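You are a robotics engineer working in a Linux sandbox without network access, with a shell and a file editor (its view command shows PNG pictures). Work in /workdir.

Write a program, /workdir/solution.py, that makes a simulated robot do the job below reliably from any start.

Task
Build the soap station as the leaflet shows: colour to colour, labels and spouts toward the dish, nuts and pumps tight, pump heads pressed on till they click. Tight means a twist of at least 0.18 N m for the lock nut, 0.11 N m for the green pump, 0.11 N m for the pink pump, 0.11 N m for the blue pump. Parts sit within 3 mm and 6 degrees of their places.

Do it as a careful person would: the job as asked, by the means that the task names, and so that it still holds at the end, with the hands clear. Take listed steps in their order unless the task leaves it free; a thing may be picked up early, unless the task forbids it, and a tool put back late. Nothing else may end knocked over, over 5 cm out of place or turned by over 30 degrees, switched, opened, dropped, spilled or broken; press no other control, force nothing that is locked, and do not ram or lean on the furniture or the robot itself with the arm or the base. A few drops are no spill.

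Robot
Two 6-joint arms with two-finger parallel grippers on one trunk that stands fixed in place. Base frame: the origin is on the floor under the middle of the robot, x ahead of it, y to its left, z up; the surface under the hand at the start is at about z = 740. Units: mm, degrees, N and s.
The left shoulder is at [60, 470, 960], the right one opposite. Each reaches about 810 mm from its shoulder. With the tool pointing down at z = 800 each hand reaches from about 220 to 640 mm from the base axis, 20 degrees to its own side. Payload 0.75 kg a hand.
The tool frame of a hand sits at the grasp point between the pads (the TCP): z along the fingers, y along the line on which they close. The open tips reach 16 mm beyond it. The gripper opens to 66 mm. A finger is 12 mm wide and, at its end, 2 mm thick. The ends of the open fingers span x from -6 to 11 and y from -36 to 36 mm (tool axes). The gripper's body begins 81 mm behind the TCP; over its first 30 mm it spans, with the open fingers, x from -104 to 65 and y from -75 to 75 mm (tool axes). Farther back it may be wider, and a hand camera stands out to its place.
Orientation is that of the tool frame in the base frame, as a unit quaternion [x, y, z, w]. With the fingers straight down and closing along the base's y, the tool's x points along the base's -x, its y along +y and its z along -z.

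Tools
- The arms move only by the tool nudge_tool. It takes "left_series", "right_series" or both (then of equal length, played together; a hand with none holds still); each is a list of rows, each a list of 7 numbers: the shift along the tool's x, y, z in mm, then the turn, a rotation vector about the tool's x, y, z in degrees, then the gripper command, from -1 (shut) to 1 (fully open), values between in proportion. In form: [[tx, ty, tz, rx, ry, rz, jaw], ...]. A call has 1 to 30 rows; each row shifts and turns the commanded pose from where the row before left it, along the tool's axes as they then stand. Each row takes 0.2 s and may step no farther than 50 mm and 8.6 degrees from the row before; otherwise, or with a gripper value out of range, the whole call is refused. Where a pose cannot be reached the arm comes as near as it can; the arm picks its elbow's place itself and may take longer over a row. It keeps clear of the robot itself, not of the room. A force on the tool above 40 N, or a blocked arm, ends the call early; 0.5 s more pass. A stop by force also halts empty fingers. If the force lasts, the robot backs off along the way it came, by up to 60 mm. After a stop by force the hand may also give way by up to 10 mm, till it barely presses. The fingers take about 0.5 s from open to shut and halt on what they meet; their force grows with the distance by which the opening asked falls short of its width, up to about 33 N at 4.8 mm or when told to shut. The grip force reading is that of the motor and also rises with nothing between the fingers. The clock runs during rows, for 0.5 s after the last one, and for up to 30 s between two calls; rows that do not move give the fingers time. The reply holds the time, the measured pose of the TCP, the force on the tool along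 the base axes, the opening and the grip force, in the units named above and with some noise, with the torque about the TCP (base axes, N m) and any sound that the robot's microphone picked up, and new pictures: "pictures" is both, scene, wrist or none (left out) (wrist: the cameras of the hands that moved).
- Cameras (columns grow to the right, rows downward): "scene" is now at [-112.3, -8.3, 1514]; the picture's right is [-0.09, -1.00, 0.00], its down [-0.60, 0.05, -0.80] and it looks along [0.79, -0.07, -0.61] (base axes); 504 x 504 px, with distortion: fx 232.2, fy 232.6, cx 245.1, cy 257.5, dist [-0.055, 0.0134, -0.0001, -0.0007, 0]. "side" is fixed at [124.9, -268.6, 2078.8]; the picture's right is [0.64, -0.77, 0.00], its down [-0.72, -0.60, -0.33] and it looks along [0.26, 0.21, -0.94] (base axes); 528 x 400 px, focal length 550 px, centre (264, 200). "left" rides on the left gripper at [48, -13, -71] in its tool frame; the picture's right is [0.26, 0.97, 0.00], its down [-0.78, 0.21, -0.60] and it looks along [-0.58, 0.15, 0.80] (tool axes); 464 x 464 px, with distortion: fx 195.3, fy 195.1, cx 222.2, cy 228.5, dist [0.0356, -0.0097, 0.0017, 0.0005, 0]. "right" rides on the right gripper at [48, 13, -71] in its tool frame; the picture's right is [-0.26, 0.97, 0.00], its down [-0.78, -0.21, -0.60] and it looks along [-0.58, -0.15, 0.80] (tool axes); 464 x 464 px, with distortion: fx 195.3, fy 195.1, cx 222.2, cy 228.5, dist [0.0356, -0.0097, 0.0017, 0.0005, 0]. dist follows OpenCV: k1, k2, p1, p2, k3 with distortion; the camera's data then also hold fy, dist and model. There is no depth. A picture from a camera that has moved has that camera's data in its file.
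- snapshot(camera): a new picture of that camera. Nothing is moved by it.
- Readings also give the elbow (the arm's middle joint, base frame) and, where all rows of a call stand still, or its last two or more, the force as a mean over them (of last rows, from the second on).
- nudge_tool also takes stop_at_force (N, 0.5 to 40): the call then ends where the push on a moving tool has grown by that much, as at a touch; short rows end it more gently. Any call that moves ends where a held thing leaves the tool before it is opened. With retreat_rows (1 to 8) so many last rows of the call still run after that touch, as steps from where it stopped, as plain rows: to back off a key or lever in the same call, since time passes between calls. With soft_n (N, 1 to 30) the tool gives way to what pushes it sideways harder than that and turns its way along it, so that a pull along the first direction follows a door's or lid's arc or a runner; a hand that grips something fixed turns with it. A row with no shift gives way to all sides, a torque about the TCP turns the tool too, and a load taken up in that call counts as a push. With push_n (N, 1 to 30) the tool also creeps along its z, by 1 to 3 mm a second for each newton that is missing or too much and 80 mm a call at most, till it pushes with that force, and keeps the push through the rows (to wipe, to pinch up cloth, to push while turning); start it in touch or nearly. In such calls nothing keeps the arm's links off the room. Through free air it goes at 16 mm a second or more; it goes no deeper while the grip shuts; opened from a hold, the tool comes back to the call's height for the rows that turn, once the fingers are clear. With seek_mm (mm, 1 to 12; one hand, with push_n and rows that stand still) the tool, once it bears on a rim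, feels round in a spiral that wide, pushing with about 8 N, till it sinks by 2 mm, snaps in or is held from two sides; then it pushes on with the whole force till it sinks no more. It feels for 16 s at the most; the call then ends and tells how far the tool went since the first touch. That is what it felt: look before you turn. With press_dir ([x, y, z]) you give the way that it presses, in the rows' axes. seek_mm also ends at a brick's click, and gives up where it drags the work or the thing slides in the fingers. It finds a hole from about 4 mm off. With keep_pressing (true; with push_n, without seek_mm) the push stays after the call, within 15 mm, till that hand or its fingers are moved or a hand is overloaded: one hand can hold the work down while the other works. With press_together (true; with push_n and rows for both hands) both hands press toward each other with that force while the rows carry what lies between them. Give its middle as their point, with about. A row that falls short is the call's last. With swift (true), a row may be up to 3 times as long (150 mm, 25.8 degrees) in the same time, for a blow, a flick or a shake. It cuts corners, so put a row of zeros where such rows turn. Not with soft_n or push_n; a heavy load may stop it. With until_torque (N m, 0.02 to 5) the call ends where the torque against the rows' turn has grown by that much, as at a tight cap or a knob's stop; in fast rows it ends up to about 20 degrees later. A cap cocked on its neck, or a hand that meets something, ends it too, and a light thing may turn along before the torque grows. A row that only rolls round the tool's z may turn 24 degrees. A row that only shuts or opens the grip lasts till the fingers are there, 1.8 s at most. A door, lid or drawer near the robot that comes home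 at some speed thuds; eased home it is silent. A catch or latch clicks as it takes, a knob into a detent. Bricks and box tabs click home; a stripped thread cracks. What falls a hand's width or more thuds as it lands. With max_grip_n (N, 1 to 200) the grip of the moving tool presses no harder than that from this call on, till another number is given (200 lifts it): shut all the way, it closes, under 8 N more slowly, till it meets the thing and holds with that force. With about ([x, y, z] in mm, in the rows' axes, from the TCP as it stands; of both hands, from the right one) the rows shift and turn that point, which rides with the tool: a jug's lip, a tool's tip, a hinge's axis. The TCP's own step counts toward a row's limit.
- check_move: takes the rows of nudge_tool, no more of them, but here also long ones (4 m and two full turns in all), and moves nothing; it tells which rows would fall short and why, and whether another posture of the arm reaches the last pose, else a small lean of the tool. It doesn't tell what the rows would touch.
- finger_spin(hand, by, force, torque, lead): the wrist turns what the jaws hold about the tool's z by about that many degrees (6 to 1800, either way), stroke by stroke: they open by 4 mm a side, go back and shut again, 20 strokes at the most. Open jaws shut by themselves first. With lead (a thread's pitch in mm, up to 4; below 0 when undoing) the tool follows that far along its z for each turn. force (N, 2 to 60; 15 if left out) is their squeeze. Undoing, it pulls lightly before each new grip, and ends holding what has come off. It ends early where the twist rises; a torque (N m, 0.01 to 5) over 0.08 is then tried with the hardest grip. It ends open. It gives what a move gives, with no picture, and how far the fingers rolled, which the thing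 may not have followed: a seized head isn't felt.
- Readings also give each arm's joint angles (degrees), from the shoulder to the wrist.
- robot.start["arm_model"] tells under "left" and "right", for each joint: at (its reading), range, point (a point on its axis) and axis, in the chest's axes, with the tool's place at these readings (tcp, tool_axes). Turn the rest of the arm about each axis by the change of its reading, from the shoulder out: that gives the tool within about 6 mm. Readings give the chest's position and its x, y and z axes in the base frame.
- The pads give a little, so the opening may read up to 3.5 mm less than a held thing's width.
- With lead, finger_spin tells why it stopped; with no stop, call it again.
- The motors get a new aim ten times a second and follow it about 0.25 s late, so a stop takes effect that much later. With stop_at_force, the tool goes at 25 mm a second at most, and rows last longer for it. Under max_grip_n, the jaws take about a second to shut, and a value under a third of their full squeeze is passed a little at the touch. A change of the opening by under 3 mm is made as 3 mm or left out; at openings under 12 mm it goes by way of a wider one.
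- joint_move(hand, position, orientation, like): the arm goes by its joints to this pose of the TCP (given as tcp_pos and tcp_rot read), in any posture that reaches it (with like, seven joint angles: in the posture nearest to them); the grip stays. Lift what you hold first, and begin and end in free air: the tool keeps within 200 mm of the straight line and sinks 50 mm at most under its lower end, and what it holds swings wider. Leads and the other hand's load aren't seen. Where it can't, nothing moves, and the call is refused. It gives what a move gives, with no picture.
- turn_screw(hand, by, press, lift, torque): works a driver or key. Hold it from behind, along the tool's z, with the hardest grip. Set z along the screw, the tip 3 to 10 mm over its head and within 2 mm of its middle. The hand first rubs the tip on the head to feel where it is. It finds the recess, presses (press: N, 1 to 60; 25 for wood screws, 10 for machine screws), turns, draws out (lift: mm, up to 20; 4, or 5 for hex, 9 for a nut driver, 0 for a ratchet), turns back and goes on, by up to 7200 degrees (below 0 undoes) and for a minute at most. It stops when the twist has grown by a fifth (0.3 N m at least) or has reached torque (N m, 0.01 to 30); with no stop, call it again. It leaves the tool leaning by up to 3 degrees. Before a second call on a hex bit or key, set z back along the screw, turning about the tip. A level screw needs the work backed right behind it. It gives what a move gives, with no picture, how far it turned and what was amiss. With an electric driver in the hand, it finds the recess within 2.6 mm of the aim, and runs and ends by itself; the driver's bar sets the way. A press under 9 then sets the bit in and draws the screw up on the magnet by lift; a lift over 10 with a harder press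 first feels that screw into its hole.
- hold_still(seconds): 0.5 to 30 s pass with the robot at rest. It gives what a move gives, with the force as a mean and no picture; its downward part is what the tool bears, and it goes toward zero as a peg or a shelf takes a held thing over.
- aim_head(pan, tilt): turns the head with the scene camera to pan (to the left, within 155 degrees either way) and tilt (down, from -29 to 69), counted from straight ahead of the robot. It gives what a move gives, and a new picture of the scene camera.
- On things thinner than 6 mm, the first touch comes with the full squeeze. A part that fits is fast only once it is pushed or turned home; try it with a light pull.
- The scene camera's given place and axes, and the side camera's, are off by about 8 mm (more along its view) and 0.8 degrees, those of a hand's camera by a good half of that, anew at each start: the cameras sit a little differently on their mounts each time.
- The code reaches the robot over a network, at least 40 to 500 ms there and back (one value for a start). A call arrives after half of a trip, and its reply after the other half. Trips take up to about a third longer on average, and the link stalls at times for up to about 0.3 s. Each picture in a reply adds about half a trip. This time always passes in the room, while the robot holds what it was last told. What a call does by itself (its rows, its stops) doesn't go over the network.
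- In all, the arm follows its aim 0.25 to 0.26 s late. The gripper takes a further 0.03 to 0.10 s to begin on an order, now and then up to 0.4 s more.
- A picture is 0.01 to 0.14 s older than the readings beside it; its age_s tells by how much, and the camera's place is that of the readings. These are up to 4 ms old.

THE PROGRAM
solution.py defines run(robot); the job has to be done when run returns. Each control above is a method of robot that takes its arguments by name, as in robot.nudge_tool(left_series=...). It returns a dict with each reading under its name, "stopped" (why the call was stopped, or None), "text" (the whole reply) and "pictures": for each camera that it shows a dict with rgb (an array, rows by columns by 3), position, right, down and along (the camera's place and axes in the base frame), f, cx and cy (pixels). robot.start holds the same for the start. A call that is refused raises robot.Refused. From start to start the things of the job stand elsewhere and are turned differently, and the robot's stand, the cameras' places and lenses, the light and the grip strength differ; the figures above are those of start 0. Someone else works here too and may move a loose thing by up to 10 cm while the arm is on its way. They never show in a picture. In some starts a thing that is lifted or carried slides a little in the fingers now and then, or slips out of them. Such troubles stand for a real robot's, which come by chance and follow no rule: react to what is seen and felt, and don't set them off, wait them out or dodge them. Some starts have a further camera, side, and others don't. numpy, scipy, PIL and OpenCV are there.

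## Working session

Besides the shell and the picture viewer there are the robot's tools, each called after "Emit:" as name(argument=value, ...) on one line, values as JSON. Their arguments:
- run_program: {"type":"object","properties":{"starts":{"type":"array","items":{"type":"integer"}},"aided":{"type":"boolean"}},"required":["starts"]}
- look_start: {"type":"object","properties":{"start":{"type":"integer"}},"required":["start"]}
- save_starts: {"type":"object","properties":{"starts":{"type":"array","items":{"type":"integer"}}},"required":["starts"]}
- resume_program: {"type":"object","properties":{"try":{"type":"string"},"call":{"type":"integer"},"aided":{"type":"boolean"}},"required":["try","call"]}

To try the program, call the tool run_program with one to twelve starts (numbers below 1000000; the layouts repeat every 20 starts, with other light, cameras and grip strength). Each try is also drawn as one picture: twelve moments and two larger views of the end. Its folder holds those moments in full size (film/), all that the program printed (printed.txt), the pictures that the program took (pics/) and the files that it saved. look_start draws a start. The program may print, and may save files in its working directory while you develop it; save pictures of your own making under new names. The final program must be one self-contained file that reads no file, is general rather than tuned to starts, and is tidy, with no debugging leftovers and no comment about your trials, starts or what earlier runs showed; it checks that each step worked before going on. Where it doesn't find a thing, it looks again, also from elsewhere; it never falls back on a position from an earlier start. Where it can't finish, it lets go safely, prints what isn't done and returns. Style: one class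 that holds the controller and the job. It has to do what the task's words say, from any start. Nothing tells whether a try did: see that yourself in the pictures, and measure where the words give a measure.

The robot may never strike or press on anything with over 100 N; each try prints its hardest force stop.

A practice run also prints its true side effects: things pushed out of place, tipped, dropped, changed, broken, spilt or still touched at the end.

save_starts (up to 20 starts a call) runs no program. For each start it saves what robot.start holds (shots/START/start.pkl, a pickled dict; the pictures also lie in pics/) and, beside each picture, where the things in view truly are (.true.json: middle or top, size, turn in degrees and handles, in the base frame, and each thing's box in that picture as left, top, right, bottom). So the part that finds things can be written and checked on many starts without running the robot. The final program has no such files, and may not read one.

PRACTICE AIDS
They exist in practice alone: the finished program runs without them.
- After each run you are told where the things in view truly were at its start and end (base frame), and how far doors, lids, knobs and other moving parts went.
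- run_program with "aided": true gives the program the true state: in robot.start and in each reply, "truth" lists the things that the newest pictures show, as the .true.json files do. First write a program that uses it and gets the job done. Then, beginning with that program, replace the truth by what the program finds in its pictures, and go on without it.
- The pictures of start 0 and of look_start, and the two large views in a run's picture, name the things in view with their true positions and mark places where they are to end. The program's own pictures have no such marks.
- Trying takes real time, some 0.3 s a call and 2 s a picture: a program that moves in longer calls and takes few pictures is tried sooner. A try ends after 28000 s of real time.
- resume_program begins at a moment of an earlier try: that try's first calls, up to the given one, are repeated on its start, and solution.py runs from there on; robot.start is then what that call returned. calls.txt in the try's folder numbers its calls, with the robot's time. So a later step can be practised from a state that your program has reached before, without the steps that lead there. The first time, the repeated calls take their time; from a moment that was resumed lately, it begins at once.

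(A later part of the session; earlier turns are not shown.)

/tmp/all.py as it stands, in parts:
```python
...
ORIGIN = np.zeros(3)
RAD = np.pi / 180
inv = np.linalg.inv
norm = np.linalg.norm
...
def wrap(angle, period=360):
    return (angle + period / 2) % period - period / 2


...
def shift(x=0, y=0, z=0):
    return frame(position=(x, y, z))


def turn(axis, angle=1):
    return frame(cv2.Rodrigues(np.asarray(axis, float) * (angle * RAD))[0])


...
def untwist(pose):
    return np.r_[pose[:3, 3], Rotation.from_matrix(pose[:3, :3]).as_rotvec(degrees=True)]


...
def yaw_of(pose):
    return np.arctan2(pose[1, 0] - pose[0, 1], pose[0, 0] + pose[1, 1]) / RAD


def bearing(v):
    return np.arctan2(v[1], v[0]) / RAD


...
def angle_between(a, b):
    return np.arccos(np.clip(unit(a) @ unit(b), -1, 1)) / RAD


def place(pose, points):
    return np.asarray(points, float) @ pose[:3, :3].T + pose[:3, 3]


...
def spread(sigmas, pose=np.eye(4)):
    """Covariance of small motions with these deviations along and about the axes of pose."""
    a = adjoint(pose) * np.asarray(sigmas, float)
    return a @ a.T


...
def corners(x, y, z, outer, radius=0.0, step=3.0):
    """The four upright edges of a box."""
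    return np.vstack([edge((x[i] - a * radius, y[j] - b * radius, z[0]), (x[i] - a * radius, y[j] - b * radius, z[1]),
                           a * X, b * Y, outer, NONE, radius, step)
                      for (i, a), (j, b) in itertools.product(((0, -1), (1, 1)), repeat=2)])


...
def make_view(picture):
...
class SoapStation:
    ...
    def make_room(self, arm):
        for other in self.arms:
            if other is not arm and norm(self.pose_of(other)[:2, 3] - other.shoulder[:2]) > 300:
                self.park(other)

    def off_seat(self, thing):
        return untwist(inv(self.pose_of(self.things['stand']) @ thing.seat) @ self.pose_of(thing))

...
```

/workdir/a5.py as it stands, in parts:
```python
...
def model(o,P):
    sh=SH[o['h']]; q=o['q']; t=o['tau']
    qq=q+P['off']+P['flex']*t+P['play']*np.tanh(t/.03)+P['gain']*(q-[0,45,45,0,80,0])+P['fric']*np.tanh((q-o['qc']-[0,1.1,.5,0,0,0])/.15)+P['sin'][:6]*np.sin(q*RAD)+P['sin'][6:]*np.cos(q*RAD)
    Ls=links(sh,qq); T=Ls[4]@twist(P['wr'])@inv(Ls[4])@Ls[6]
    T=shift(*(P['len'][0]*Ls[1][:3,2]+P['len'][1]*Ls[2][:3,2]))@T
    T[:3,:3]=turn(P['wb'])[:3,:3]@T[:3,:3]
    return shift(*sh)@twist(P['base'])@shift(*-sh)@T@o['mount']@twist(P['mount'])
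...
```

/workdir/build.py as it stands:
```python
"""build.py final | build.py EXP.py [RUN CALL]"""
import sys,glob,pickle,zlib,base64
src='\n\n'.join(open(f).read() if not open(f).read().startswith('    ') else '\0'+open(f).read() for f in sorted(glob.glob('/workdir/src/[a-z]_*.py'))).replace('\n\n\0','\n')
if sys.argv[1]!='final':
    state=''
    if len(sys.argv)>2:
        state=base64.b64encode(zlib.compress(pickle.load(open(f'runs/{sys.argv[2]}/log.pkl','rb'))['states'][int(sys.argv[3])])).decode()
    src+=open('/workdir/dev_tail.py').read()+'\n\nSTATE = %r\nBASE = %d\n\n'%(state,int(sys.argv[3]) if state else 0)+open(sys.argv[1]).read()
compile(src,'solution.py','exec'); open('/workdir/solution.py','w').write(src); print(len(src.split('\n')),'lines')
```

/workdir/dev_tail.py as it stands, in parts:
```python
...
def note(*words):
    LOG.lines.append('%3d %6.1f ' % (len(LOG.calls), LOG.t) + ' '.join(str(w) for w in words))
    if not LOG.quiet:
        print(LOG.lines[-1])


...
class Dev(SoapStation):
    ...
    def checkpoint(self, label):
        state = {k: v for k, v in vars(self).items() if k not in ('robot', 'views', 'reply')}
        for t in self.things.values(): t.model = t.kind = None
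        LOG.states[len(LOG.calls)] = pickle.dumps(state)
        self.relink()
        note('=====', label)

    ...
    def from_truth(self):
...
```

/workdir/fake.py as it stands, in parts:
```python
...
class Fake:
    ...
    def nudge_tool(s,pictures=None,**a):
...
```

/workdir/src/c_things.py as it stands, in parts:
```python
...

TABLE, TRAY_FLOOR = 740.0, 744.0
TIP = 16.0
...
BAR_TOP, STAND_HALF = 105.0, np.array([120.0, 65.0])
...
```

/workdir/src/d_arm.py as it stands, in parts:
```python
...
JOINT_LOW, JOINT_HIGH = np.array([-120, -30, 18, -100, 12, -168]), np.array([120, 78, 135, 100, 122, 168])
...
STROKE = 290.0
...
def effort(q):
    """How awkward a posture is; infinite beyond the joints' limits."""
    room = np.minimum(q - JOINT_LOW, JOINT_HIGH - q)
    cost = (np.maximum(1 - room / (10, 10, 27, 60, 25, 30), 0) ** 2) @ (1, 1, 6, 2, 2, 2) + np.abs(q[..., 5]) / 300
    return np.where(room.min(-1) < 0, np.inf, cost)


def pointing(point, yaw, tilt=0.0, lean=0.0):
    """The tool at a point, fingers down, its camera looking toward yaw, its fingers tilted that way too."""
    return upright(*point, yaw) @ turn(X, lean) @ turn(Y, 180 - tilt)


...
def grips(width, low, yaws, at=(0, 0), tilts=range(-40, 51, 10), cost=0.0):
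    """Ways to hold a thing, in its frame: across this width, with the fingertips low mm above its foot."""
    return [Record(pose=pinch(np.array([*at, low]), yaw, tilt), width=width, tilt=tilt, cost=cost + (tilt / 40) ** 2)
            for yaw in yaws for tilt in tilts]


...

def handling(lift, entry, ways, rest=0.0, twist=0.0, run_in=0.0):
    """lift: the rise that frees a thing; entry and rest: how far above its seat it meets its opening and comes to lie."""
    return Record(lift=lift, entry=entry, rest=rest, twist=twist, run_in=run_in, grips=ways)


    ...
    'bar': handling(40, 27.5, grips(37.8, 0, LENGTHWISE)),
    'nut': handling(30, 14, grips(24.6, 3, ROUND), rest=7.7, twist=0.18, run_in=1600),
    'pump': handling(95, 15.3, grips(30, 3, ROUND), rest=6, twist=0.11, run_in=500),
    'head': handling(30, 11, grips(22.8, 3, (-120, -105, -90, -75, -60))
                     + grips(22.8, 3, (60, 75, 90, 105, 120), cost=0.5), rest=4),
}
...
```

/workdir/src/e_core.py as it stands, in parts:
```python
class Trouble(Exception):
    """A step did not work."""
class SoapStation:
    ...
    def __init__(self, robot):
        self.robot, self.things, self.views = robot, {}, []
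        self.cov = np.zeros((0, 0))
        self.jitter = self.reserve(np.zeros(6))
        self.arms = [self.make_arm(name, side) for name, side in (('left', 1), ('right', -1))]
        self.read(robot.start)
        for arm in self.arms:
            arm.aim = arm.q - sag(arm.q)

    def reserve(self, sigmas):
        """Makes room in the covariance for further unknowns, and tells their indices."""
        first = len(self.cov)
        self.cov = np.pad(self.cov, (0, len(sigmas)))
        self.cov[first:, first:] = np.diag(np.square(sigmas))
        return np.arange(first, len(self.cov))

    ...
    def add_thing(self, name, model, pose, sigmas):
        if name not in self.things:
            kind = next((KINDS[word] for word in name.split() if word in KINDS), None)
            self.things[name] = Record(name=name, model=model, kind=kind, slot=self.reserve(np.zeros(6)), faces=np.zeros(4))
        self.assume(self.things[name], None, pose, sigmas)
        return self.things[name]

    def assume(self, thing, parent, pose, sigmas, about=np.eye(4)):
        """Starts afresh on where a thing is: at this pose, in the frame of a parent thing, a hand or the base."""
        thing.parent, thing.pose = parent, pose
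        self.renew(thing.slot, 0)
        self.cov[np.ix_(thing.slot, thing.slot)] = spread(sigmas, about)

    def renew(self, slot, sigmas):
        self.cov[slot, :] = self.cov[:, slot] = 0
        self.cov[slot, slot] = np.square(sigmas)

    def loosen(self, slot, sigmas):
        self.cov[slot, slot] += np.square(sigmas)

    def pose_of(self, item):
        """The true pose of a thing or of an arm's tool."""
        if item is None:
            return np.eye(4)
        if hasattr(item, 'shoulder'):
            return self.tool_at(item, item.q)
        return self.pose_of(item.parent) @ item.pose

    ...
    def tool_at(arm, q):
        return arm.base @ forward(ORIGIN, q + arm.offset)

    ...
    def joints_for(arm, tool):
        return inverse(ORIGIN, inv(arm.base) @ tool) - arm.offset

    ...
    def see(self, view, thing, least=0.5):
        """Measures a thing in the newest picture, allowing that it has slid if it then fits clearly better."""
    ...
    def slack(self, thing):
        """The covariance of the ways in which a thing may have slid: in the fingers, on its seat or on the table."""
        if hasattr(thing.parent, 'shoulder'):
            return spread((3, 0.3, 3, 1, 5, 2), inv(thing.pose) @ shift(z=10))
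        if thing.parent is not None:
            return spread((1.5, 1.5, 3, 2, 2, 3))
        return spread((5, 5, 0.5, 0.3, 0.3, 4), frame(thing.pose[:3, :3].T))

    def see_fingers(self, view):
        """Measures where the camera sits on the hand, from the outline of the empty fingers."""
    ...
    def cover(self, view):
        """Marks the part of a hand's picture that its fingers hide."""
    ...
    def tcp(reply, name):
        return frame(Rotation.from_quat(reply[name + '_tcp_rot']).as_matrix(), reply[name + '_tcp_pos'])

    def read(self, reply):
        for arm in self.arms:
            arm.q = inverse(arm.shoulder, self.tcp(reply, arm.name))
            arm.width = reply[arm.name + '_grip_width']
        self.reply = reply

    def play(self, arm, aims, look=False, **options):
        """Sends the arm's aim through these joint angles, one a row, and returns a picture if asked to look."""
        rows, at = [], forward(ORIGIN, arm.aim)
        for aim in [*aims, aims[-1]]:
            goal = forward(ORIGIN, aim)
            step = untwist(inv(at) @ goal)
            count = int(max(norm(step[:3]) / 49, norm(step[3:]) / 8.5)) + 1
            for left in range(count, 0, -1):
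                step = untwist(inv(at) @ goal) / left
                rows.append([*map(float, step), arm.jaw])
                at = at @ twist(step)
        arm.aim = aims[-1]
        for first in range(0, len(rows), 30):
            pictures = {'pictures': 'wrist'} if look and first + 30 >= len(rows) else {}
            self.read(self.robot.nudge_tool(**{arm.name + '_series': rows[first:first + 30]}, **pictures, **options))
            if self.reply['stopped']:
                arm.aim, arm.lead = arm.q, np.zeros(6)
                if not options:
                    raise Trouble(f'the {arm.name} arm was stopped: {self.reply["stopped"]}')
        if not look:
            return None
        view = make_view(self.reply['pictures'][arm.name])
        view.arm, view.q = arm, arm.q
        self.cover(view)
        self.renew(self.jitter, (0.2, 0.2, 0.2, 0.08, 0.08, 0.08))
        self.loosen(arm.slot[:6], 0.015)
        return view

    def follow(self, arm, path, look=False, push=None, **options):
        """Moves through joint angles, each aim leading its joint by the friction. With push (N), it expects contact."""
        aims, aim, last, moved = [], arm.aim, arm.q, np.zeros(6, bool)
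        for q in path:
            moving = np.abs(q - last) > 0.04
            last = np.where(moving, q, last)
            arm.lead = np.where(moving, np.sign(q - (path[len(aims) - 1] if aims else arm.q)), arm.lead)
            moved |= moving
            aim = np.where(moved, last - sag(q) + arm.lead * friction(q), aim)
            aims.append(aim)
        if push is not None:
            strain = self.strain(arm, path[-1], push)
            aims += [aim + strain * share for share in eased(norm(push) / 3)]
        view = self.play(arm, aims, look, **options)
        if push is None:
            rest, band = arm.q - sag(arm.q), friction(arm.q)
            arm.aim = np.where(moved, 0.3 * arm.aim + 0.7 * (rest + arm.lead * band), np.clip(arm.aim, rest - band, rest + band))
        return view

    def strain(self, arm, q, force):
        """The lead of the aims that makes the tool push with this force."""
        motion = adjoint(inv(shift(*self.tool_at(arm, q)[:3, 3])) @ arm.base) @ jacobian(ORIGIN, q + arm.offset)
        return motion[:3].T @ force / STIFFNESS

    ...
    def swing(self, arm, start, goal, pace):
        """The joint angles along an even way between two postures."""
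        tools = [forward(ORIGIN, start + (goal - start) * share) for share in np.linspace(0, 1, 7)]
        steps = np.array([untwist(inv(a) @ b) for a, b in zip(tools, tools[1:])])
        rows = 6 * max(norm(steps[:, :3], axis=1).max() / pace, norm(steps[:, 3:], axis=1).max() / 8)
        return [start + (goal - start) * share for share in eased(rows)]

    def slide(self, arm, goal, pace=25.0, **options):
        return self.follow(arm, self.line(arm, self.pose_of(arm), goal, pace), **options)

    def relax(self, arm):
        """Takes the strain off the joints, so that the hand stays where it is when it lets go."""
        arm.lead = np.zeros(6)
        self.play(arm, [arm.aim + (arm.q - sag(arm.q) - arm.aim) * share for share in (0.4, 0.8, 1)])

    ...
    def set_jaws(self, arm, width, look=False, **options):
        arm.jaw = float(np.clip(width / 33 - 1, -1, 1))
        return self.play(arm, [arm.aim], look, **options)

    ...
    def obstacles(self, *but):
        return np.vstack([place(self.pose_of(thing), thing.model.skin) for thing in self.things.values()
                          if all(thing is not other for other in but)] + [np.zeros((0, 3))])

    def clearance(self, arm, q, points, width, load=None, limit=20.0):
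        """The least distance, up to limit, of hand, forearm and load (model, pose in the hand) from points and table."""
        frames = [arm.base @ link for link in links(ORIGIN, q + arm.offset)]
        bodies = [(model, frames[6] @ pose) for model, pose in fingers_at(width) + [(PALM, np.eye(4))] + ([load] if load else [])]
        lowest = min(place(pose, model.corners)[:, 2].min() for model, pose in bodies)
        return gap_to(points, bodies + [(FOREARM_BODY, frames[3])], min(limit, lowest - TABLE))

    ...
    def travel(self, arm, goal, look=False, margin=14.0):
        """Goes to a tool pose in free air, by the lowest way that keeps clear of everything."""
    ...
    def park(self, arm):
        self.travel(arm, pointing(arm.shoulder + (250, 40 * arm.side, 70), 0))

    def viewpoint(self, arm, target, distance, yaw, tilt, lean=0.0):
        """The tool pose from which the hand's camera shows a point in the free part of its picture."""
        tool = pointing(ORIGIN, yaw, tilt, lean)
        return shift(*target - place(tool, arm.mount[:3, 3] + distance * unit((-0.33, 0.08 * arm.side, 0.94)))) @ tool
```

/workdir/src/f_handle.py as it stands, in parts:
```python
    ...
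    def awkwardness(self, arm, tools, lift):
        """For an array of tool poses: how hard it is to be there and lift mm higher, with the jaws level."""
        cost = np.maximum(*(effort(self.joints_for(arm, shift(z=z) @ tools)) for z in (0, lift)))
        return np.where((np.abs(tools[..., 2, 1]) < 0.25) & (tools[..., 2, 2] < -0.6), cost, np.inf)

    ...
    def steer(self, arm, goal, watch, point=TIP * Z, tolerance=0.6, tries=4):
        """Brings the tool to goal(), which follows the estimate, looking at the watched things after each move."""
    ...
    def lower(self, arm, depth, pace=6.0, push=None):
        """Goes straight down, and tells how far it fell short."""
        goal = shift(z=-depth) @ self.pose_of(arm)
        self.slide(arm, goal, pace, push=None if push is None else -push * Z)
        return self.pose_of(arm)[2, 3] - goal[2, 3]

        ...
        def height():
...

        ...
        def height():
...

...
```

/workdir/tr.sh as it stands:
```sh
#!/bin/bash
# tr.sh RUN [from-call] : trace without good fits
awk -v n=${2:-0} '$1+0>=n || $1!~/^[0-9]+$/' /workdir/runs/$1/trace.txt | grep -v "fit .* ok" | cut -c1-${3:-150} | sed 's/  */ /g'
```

Emit:
resume_program(try="022_start14", call=481, aided=true)

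```text
start 14: the program ran to its end; ended at 1021 s after 62 calls; force stops 1, the hardest at 40 N; side effects: ss head0 is still touched; picture: runs/023_start14/film.png
truly, at the start (base frame, mm): soap station stand middle [427.0, -15.0, 800.0], turned 13.0 degrees; drip dish middle [376.0, -200.0, 752.0], turned 0.0 degrees; drip grid middle [376.0, -275.0, 754.0], turned 0.0 degrees; lock bar middle [426.0, -347.0, 760.0], turned 0.0 degrees; green pump bottle middle [462.0, 201.0, 800.0], turned -90.0 degrees; pink pump bottle middle [462.0, 349.0, 800.0], turned -90.0 degrees; blue pump bottle middle [462.0, 275.0, 800.0], turned -90.0 degrees; lock nut middle [517.0, -211.0, 753.0], turned 86.0 degrees; lock nut middle [495.0, -259.0, 753.0], turned 79.0 degrees; green pump middle [390.0, 275.0, 802.0], turned -90.0 degrees; green pump head middle [317.0, 200.0, 753.0], turned -25.0 degrees; pink pump middle [390.0, 201.0, 802.0], turned -90.0 degrees; pink pump head middle [317.0, 274.0, 753.0], turned -25.0 degrees; blue pump middle [390.0, 349.0, 802.0], turned -90.0 degrees; blue pump head middle [317.0, 348.0, 753.0], turned -25.0 degrees; pump bottle tray middle [426.0, 275.0, 779.0], turned -90.0 degrees
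truly, at the end (base frame, mm): soap station stand middle [354.0, 25.0, 800.0], turned 88.0 degrees; drip dish middle [388.0, 23.0, 760.0], turned 87.0 degrees; drip grid middle [388.0, 23.0, 766.0], turned -93.0 degrees; lock bar middle [320.0, 28.0, 841.0], turned -92.0 degrees; green pump bottle middle [317.0, -29.0, 808.0], turned 88.0 degrees; pink pump bottle middle [320.0, 27.0, 808.0], turned 87.0 degrees; blue pump bottle middle [322.0, 84.0, 808.0], turned 88.0 degrees; lock nut middle [324.0, 133.0, 855.0], turned 52.0 degrees; lock nut middle [315.0, -79.0, 855.0], turned 43.0 degrees; green pump middle [317.0, -29.0, 833.0], turned 15.0 degrees; green pump head middle [338.0, -29.0, 885.0], turned 88.0 degrees; pink pump middle [320.0, 27.0, 833.0], turned -105.0 degrees; pink pump head middle [316.0, 276.0, 753.0], turned -25.0 degrees; blue pump middle [389.0, 350.0, 802.0], turned -90.0 degrees; blue pump head middle [316.0, 350.0, 753.0], turned -25.0 degrees; soap stand tray middle [426.0, -275.0, 748.0], turned -90.0 degrees
row 9 (right hand): the force on the tool passed its limit at 40 N (the readings are from after the stop); the commanded pose is now the measured one
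```

```bash
cd /workdir; ./tr.sh 023_start14 189 140
```

```text
490 911.5 stroke 0 left 0.0 left [-0.34 0.72 6.91] [-1.34 0.1 0.07 -0.22 -0.28 -0.13] 28.2
491 916.3 roll 144.5 torque 0.142 28.2 
493 920.6 roll -144.0 torque -0.060 43.2 
494 921.6 fit pink pump BAD share 0.29 n 31 off 1.8 [ 0.2 -0.4 -1. 0.1 0.1 0. ]
496 924.2 stroke 1 left 0.0 left [-0.36 0.75 6.95] [ 0.12 -0.71 0.15 0.15 -0.08 0.32] 28.8
497 929.8 roll 144.0 torque 0.177 28.8 
499 934.6 roll -143.7 torque -0.103 42.9 
501 936.6 fit pink pump SLID share 0.67 n 76 off 2.2 [-1.8 -1.8 -4.9 -0.5 1. 1.1]
504 940.1 stroke 2 left 0.0 left [-2.27 -1.06 2.1 ] [-1.93 0.21 -1.55 -0.08 -0.25 0.1 ] 28.2
505 946.2 STOPPED nudge_tool stopped in row 15 (left hand): the torque grew by the amount asked; the commanded pose is now the measured one
506 947.2 roll -5.2 torque -0.242 28.2 stopped in row 15 (left hand): the torque grew by the amount asked; the commanded pose is now the me
507 948.0 roll -3.1 torque 0.262 28.2 
508 948.8 roll -0.5 torque 0.303 28.2 
509 949.6 roll 2.7 torque 0.322 28.2 
511 952.5 fit stand SLID share 0.92 n 158 off 1.4 [ 2.7 3.1 0.4 -0.2 -0. -2.7]
511 952.5 fit pink pump SLID share 0.88 n 87 off 2.3 [ 2.3 2.2 -0.7 0.7 -2.4 -0.1]
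511 952.5 ===== screw pink pump
511 952.5 truth soap station stand [354.0, 25.0, 800.0] [740.0, 859.0] 88.0
511 952.5 truth green pump [317.0, -30.0, 833.0] [779.0, 887.0] 14.0
511 952.5 truth green pump head [316.0, 201.0, 753.0] [744.0, 762.0] -25.0
511 952.5 plan green head 4.873640185103872 left 0
518 966.9 gripped green head 21.8 of 22.8 [ 1.17 -0.48 0.66 0.24 0.37 0.05]
524 982.3 hover [ 0.67 -0.82 11.43 0.05 -0.06 0.01]
525 984.3 sunk [ 1.36 0.18 8.62 0.22 -0.25 -0.1 ]
526 986.1 sunk [ 0.72 -0.5 7.73 0.05 -0.06 -0.09]
527 987.9 sunk [ 1.29 -0.1 6.12 -0.06 -0.09 -0.09]
528 989.6 sunk [ 0.1 -1.06 5.94 -0.41 0.29 -0.08]
529 991.4 sunk [ 0.44 -0.66 5.84 -0.44 0.4 -0.07]
530 992.8 down [ 0.08 -0.83 5.75 -0.61 0.58 -0.07]
532 996.9 left [ 0.25 -0.65 5.16 -0.34 0.63 -0.25]
532 996.9 ===== put green head
532 996.9 truth soap station stand [354.0, 25.0, 800.0] [740.0, 859.0] 88.0
532 996.9 truth green pump [318.0, -30.0, 833.0] [779.0, 887.0] 15.0
532 996.9 truth green pump head [339.0, -30.0, 891.0] [881.0, 900.0] 88.0
534 1006.3 fit green head BAD share 0.46 n 28 off 1.1 [ 0.3 0.1 0.2 -0.5 0.2 0.2]
539 1012.2 fit green head BAD share 0.09 n 2 off 0.0 [-0. 0. -0. 0. 0. -0.]
540 1014.4 press 4 [-55.48 34.04 159.46] [-3.3, -6.9, 7.1]
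541 1016.1 press 8 [-56.36 33.2 158.46] [-3.2, -5.3, 13.2]
542 1018.3 nudge_tool {'heard': 'snap'}
542 1018.3 press 12 [-56.01 33.72 153.79] [0.8, 2.9, 23.3]
543 1020.7 STOPPED nudge_tool stopped in row 9 (right hand): the force on the tool passed its limit at 40 N (the readings are from after the
543 1020.7 nudge_tool {'stops so far': '1, the hardest at 40 N'}
543 1020.7 , line 1443, in follow
 view = super().follow(arm, path, look, push, **options)
 File "solution.py", line 843, in follow
 view = self.play(arm, aims, look, **options)
 File "solution.py", line 820, in play
 raise Trouble(f'the {arm.name} arm was stopped: {self.reply["stopped"]}')
<run_path>.Trouble: the right arm was stopped: stopped in row 9 (right hand): the force on the tool passed its limit at 40 N (the readings a

543 1020.7 cpu 5
```

```bash
cd /workdir
cat > src/g_fasten.py <<'E'
    # ------------------------------------------------------------ screwing and pressing

    def accesses(self, points, action):
        """The ways in which the fingertips may come down on each of these points, tilted away from a shoulder."""
        most, usual = (6, 3) if action == 'screw' else (30, 15)
        for arm, tilt in itertools.product(self.arms, np.linspace(0, most, 5)):
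            outward = np.tile(np.eye(4), (len(points), 1, 1))
            outward[:, :3, :3] = Rotation.from_rotvec(np.outer(bearing((points - arm.shoulder).T) * RAD, Z)).as_matrix()
            outward[:, :3, 3] = points
            tools = outward @ pointing(ORIGIN, 0, tilt) @ shift(z=-TIP)
            yield Record(arm=arm, tilt=tilt, tools=tools, cost=self.awkwardness(arm, tools, 10) + (tilt / usual) ** 2)

    def access(self, point, action):
        """The best arm for working down on a point, and its tool's pose, told from that point."""
        way = min(self.accesses(point[None], action), key=lambda way: way.cost[0])
        if way.cost[0] == np.inf:
            raise Trouble('no arm reaches that far')
        self.make_room(way.arm)
        return way.arm, shift(*-point) @ way.tools[0]

    def roll(self, arm, angle, step=24.0, look=False, **options):
        """Turns the last joint alone; tells the torque that it then bears, and whether it was stopped."""
        count, aim = int(abs(angle) / step) + 1, arm.aim + angle * np.eye(6)[5]
        view = self.nudge(arm, [[0, 0, 0, 0, 0, float(angle / count), arm.jaw]] * count, look, **options)
        torque = -np.dot(self.reply[arm.name + '_ft_torque'], self.tcp(self.reply, arm.name)[:3, 2])
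        stopped, arm.aim = self.reply['stopped'], arm.q if self.reply['stopped'] else aim
        if stopped:
            view = self.play(arm, [np.r_[aim[:5], arm.q[5]]], look)
        note('roll', arm.q[5].round(1), 'torque %.3f' % torque, arm.width)
        return Record(torque=torque * np.sign(angle), stopped=stopped, view=view)

    def screw(self, thing):
        """Runs a nut or pump down its thread by strokes of the wrist, and tightens it."""
        stand, kind = self.things['stand'], thing.kind
        arm, tool = self.access(place(self.pose_of(stand), (*thing.seat[:2, 3], BAR_TOP)), 'screw')
        width, watch, frictions, push = kind.grips[0].width, [stand, self.things['bar'], thing], [0.11], 0

        def goal(height=0.0):
            axis = place(self.pose_of(stand), (*thing.pose[:2, 3], BAR_TOP + 12))
            pose = shift(*axis + height * Z) @ tool @ shift(z=8.5 - 0.25 * angle_between(tool[:3, 2], -Z))
            return pose @ turn(Z, -STROKE / 2 - self.joints_for(arm, pose)[5])

        arm.jaw = (width + 13) / 33 - 1
        self.watch(self.travel(arm, goal(55), look=True), *watch)
        self.steer(arm, lambda: goal(32), watch, tolerance=1.5)
        for stroke in range(14):
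            self.steer(arm, goal, watch, 8 * Z, tolerance=1.0, tries=3)
            self.level(arm, goal()[2, 3])
            self.set_jaws(arm, 0)
            note('stroke', stroke, arm.name, 'left', self.off_seat(thing)[:3], untwist(inv(goal()) @ self.pose_of(arm)), arm.width)
            if abs(arm.width - width + 1) > 3:
                raise Trouble(f'the {thing.name} is not in the fingers')
            if push:
                self.follow(arm, [arm.q], push=-push * Z)
            yaw = yaw_of(self.pose_of(stand))
            if self.run_down(arm, thing):
                thing.twist = max(thing.twist, self.tighten(arm, thing, np.mean(frictions)))
            if push:
                self.relax(arm)
            self.set_jaws(arm, width + 13)
            thing.seated = thing.twist > 0.6 * kind.twist
            self.loosen(thing.slot, (0, 0, 1.5, 0, 0, 0))
            thing.pose[2, 3] = thing.seat[2, 3] + kind.rest * max(1 - thing.turned / kind.travel, 0) * (not thing.seated)
            if thing.twist > kind.twist + 0.06:
                self.watch(self.slide(arm, shift(z=40) @ self.pose_of(arm), 12, look=True), *watch)
                return
            back = self.roll(arm, -STROKE / 2 - arm.q[5], look=True)
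            frictions.append(back.torque)
            self.watch(back.view, stand)
            if abs(wrap(yaw_of(self.pose_of(stand)) - yaw)) > 4:
                push = min(push + 5, 10)
        raise Trouble(f'the {thing.name} does not get tight')

    def run_down(self, arm, thing):
        """One stroke, slow and watched where the thread may end; tells whether it met resistance."""
        stand = self.things['stand']
        yaw = yaw_of(self.pose_of(stand))
        while arm.q[5] < STROKE / 2 - 30:
            free, left, before = 0.8 * thing.kind.travel - thing.turned, STROKE / 2 - arm.q[5], arm.q[5]
            if free > 60:
                turned = self.roll(arm, min(free, left), 24, until_torque=0.07)
            else:
                turned = self.roll(arm, min(75, left), 10, look=True, until_torque=0.07)
                if not self.see(turned.view, stand).good or abs(wrap(yaw_of(self.pose_of(stand)) - yaw)) > 4:
                    turned.stopped = True
            thing.turned += arm.q[5] - before
            if turned.stopped:
                return True
        return False

    def tighten(self, arm, thing, friction):
        """Turns on by small steps until the twist has clearly passed the one asked for, and tells the twist reached."""
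        twists, best = [], 0.0
        while len(twists) < 9 and best <= thing.kind.twist + 0.08 and arm.q[5] < JOINT_HIGH[5] and arm.width > 15:
            twists.append(self.roll(arm, 3).torque - friction)
            best = max(best, sum(twists[-3:]) / 3)
        note('twist', thing.name, best)
        return best

    def level(self, arm, height):
        """Brings the tool to within a little of a height."""
        for _ in range(3):
            excess = self.pose_of(arm)[2, 3] - height
            if -1.5 < excess < 2.5:
                break
            self.lower(arm, excess - 0.5)

    def press(self, thing):
        """Presses a head onto its pump with the shut fingers, until it clicks."""
        stand = self.things['stand']
        watch = stand, self.things['bar'], thing

        def top():
            return place(self.pose_of(thing), thing.model.corners[:, 2].max() * Z)

        arm, tool = self.access(top(), 'press')
        arm.jaw = -1.0
        self.watch(self.travel(arm, shift(*top() + 30 * Z) @ tool, look=True), *watch)
        self.steer(arm, lambda: shift(*top() + 5 * Z) @ tool, watch, tolerance=1.0)
        self.lower(arm, place(self.pose_of(arm), TIP * Z)[2] - top()[2], 3, 2)
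        aim, force = arm.aim, 0
        while not thing.clicked and force < 36 and not self.reply['stopped']:
            force += 4
            self.play(arm, [aim + self.strain(arm, arm.q, -share * Z) for share in (force - 2, force)], max_grip_n=200)
            thing.clicked = any(word in self.reply.get('heard', '') for word in ('snap', 'click'))
            note('press', force, place(inv(self.pose_of(stand)), place(self.pose_of(arm), TIP * Z)), self.reply[arm.name + '_force'])
        self.relax(arm)
        thing.pose[2, 3] -= thing.kind.rest * thing.clicked
        self.watch(self.slide(arm, shift(z=30) @ self.pose_of(arm), 8, look=True), *watch)
        if not thing.clicked:
            raise Trouble(f'the {thing.name} does not click')
E
cat > src/g_survey.py <<'E'
    # ------------------------------------------------------------ looking round

    def look_round(self, arm, target, count, distances=(250, 330)):
        """Yields pictures of a point, taken from well-spread places and with the wrist in many postures."""
        points, postures, marks = self.obstacles(arm.held), [], []
        for _ in range(600):
            yaw, tilt, lean = bearing(target - arm.shoulder) + self.rng.uniform(-160, 160), *self.rng.uniform((-25, -22), (35, 22))
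            tool = self.viewpoint(arm, target, self.rng.uniform(*distances), yaw, tilt, lean)
            q = self.joints_for(arm, tool)
            if effort(q) < 2.5 and self.clearance(arm, q, points, 66, None, 25) >= 25:
                postures.append(q)
                marks.append(np.r_[place(tool, arm.mount[:3, 3]) / 60, q[3:] / (40, 40, 120)])
            if len(postures) >= 12 * count:
                break
        chosen, gaps = [], -np.array([effort(q) for q in postures])
        while len(chosen) < min(count, len(postures)):
            chosen.append(gaps.argmax())
            gaps = norm(np.array(marks)[:, None] - np.array(marks)[chosen], axis=2).min(1)
        arm.jaw = arm.jaw if arm.held else 1.0
        for q in sorted((postures[k] for k in chosen), key=lambda q: -q[5] * np.sign(arm.q[5])):
            yield self.travel(arm, self.tool_at(arm, q), look=True)
E
python - <<'E'
p='/workdir/src/e_core.py'; s=open(p).read()
old=s[s.index("        arm.aim = aims[-1]\n"):s.index("    def follow(")]
new='''        arm.aim = aims[-1]
        for first in range(0, len(rows), 30):
            view = self.nudge(arm, rows[first:first + 30], look and first + 30 >= len(rows), **options)
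            if self.reply['stopped']:
                arm.aim, arm.lead = arm.q, np.zeros(6)
                if not options:
                    raise Trouble(f'the {arm.name} arm was stopped: {self.reply["stopped"]}')
                break
        return view

    def nudge(self, arm, rows, look, **options):
        self.read(self.robot.nudge_tool(**{arm.name + '_series': rows}, pictures='wrist' if look else 'none', **options))
        if not look:
            return None
        view = make_view(self.reply['pictures'][arm.name])
        view.arm, view.q = arm, arm.q
        self.cover(view)
        self.renew(self.jitter, (0.2, 0.2, 0.2, 0.08, 0.08, 0.08))
        self.loosen(arm.slot[:6], 0.015)
        return view

'''
s=s.replace(old,new)
s=s.replace("self.robot, self.things, self.views = robot, {}, []","self.robot, self.things, self.rng = robot, {}, np.random.default_rng(0)\n        self.floor = TABLE + TALLEST")
s=s.replace("min(limit, lowest - TABLE)","min(limit, lowest - self.floor)")
s=s.replace("slot=self.reserve(np.zeros(6)), faces=np.zeros(4))","slot=self.reserve(np.zeros(6)),\n                                       seat=None, turned=0.0, twist=0.0, clicked=False)")
s=s.replace("            return spread((1.5, 1.5, 3, 2, 2, 3))","            return spread((0.3, 0.3, 3, 0.3, 0.3, 0) if thing.kind.twist else (1.5, 1.5, 3, 2, 2, 3))")
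open(p,'w').write(s)
p='/workdir/src/c_things.py'; s=open(p).read()
s=s.replace("TABLE, TRAY_FLOOR = 740.0, 744.0","TABLE, TRAY_FLOOR, TALLEST = 740.0, 744.0, 125.0"); open(p,'w').write(s)
p='/workdir/src/d_arm.py'; s=open(p).read()
s=s.replace("run_in=0.0","travel=0.0").replace("run_in=run_in","travel=travel").replace("run_in=1600","travel=2200").replace("run_in=500","travel=720").replace("cost=0.5), rest=4)","cost=0.5), rest=5.5)")
open(p,'w').write(s)
E
cat > x10.py <<'E'
def experiment(s):
    s.from_truth(); T=s.things
    for a in s.arms:
        a.jaw=1.0; s.follow(a, s.swing(a, a.q, s.joints_for(a, pointing(a.shoulder + (250, 40 * a.side, 70), 0)), 44))
    s.read(s.robot.aim_head(pan=5,tilt=50))
    for n in list(T):
        if n not in ('stand','left tray','right tray'): del T[n]
        elif n!='stand': s.assume(T[n],None,T[n].pose,(8,8,.3,.1,.1,4))
    for a in s.arms:
        for v in s.look_round(a,T['stand'].pose[:3,3]+(0,0,20),6): s.see_fingers(v); s.see(v,T['stand'],.6)
        tray=T[a.name+' tray']; note('tray')
        for v in s.look_round(a,tray.pose[:3,3]+(0,0,25),5,(280,330)): s.see_fingers(v); s.see(v,T['stand'],.6); s.see(v,tray,.45)
        s.park(a)
    s.checkpoint('surveyed')
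E
python build.py x10.py
```

```text
1580 lines
```

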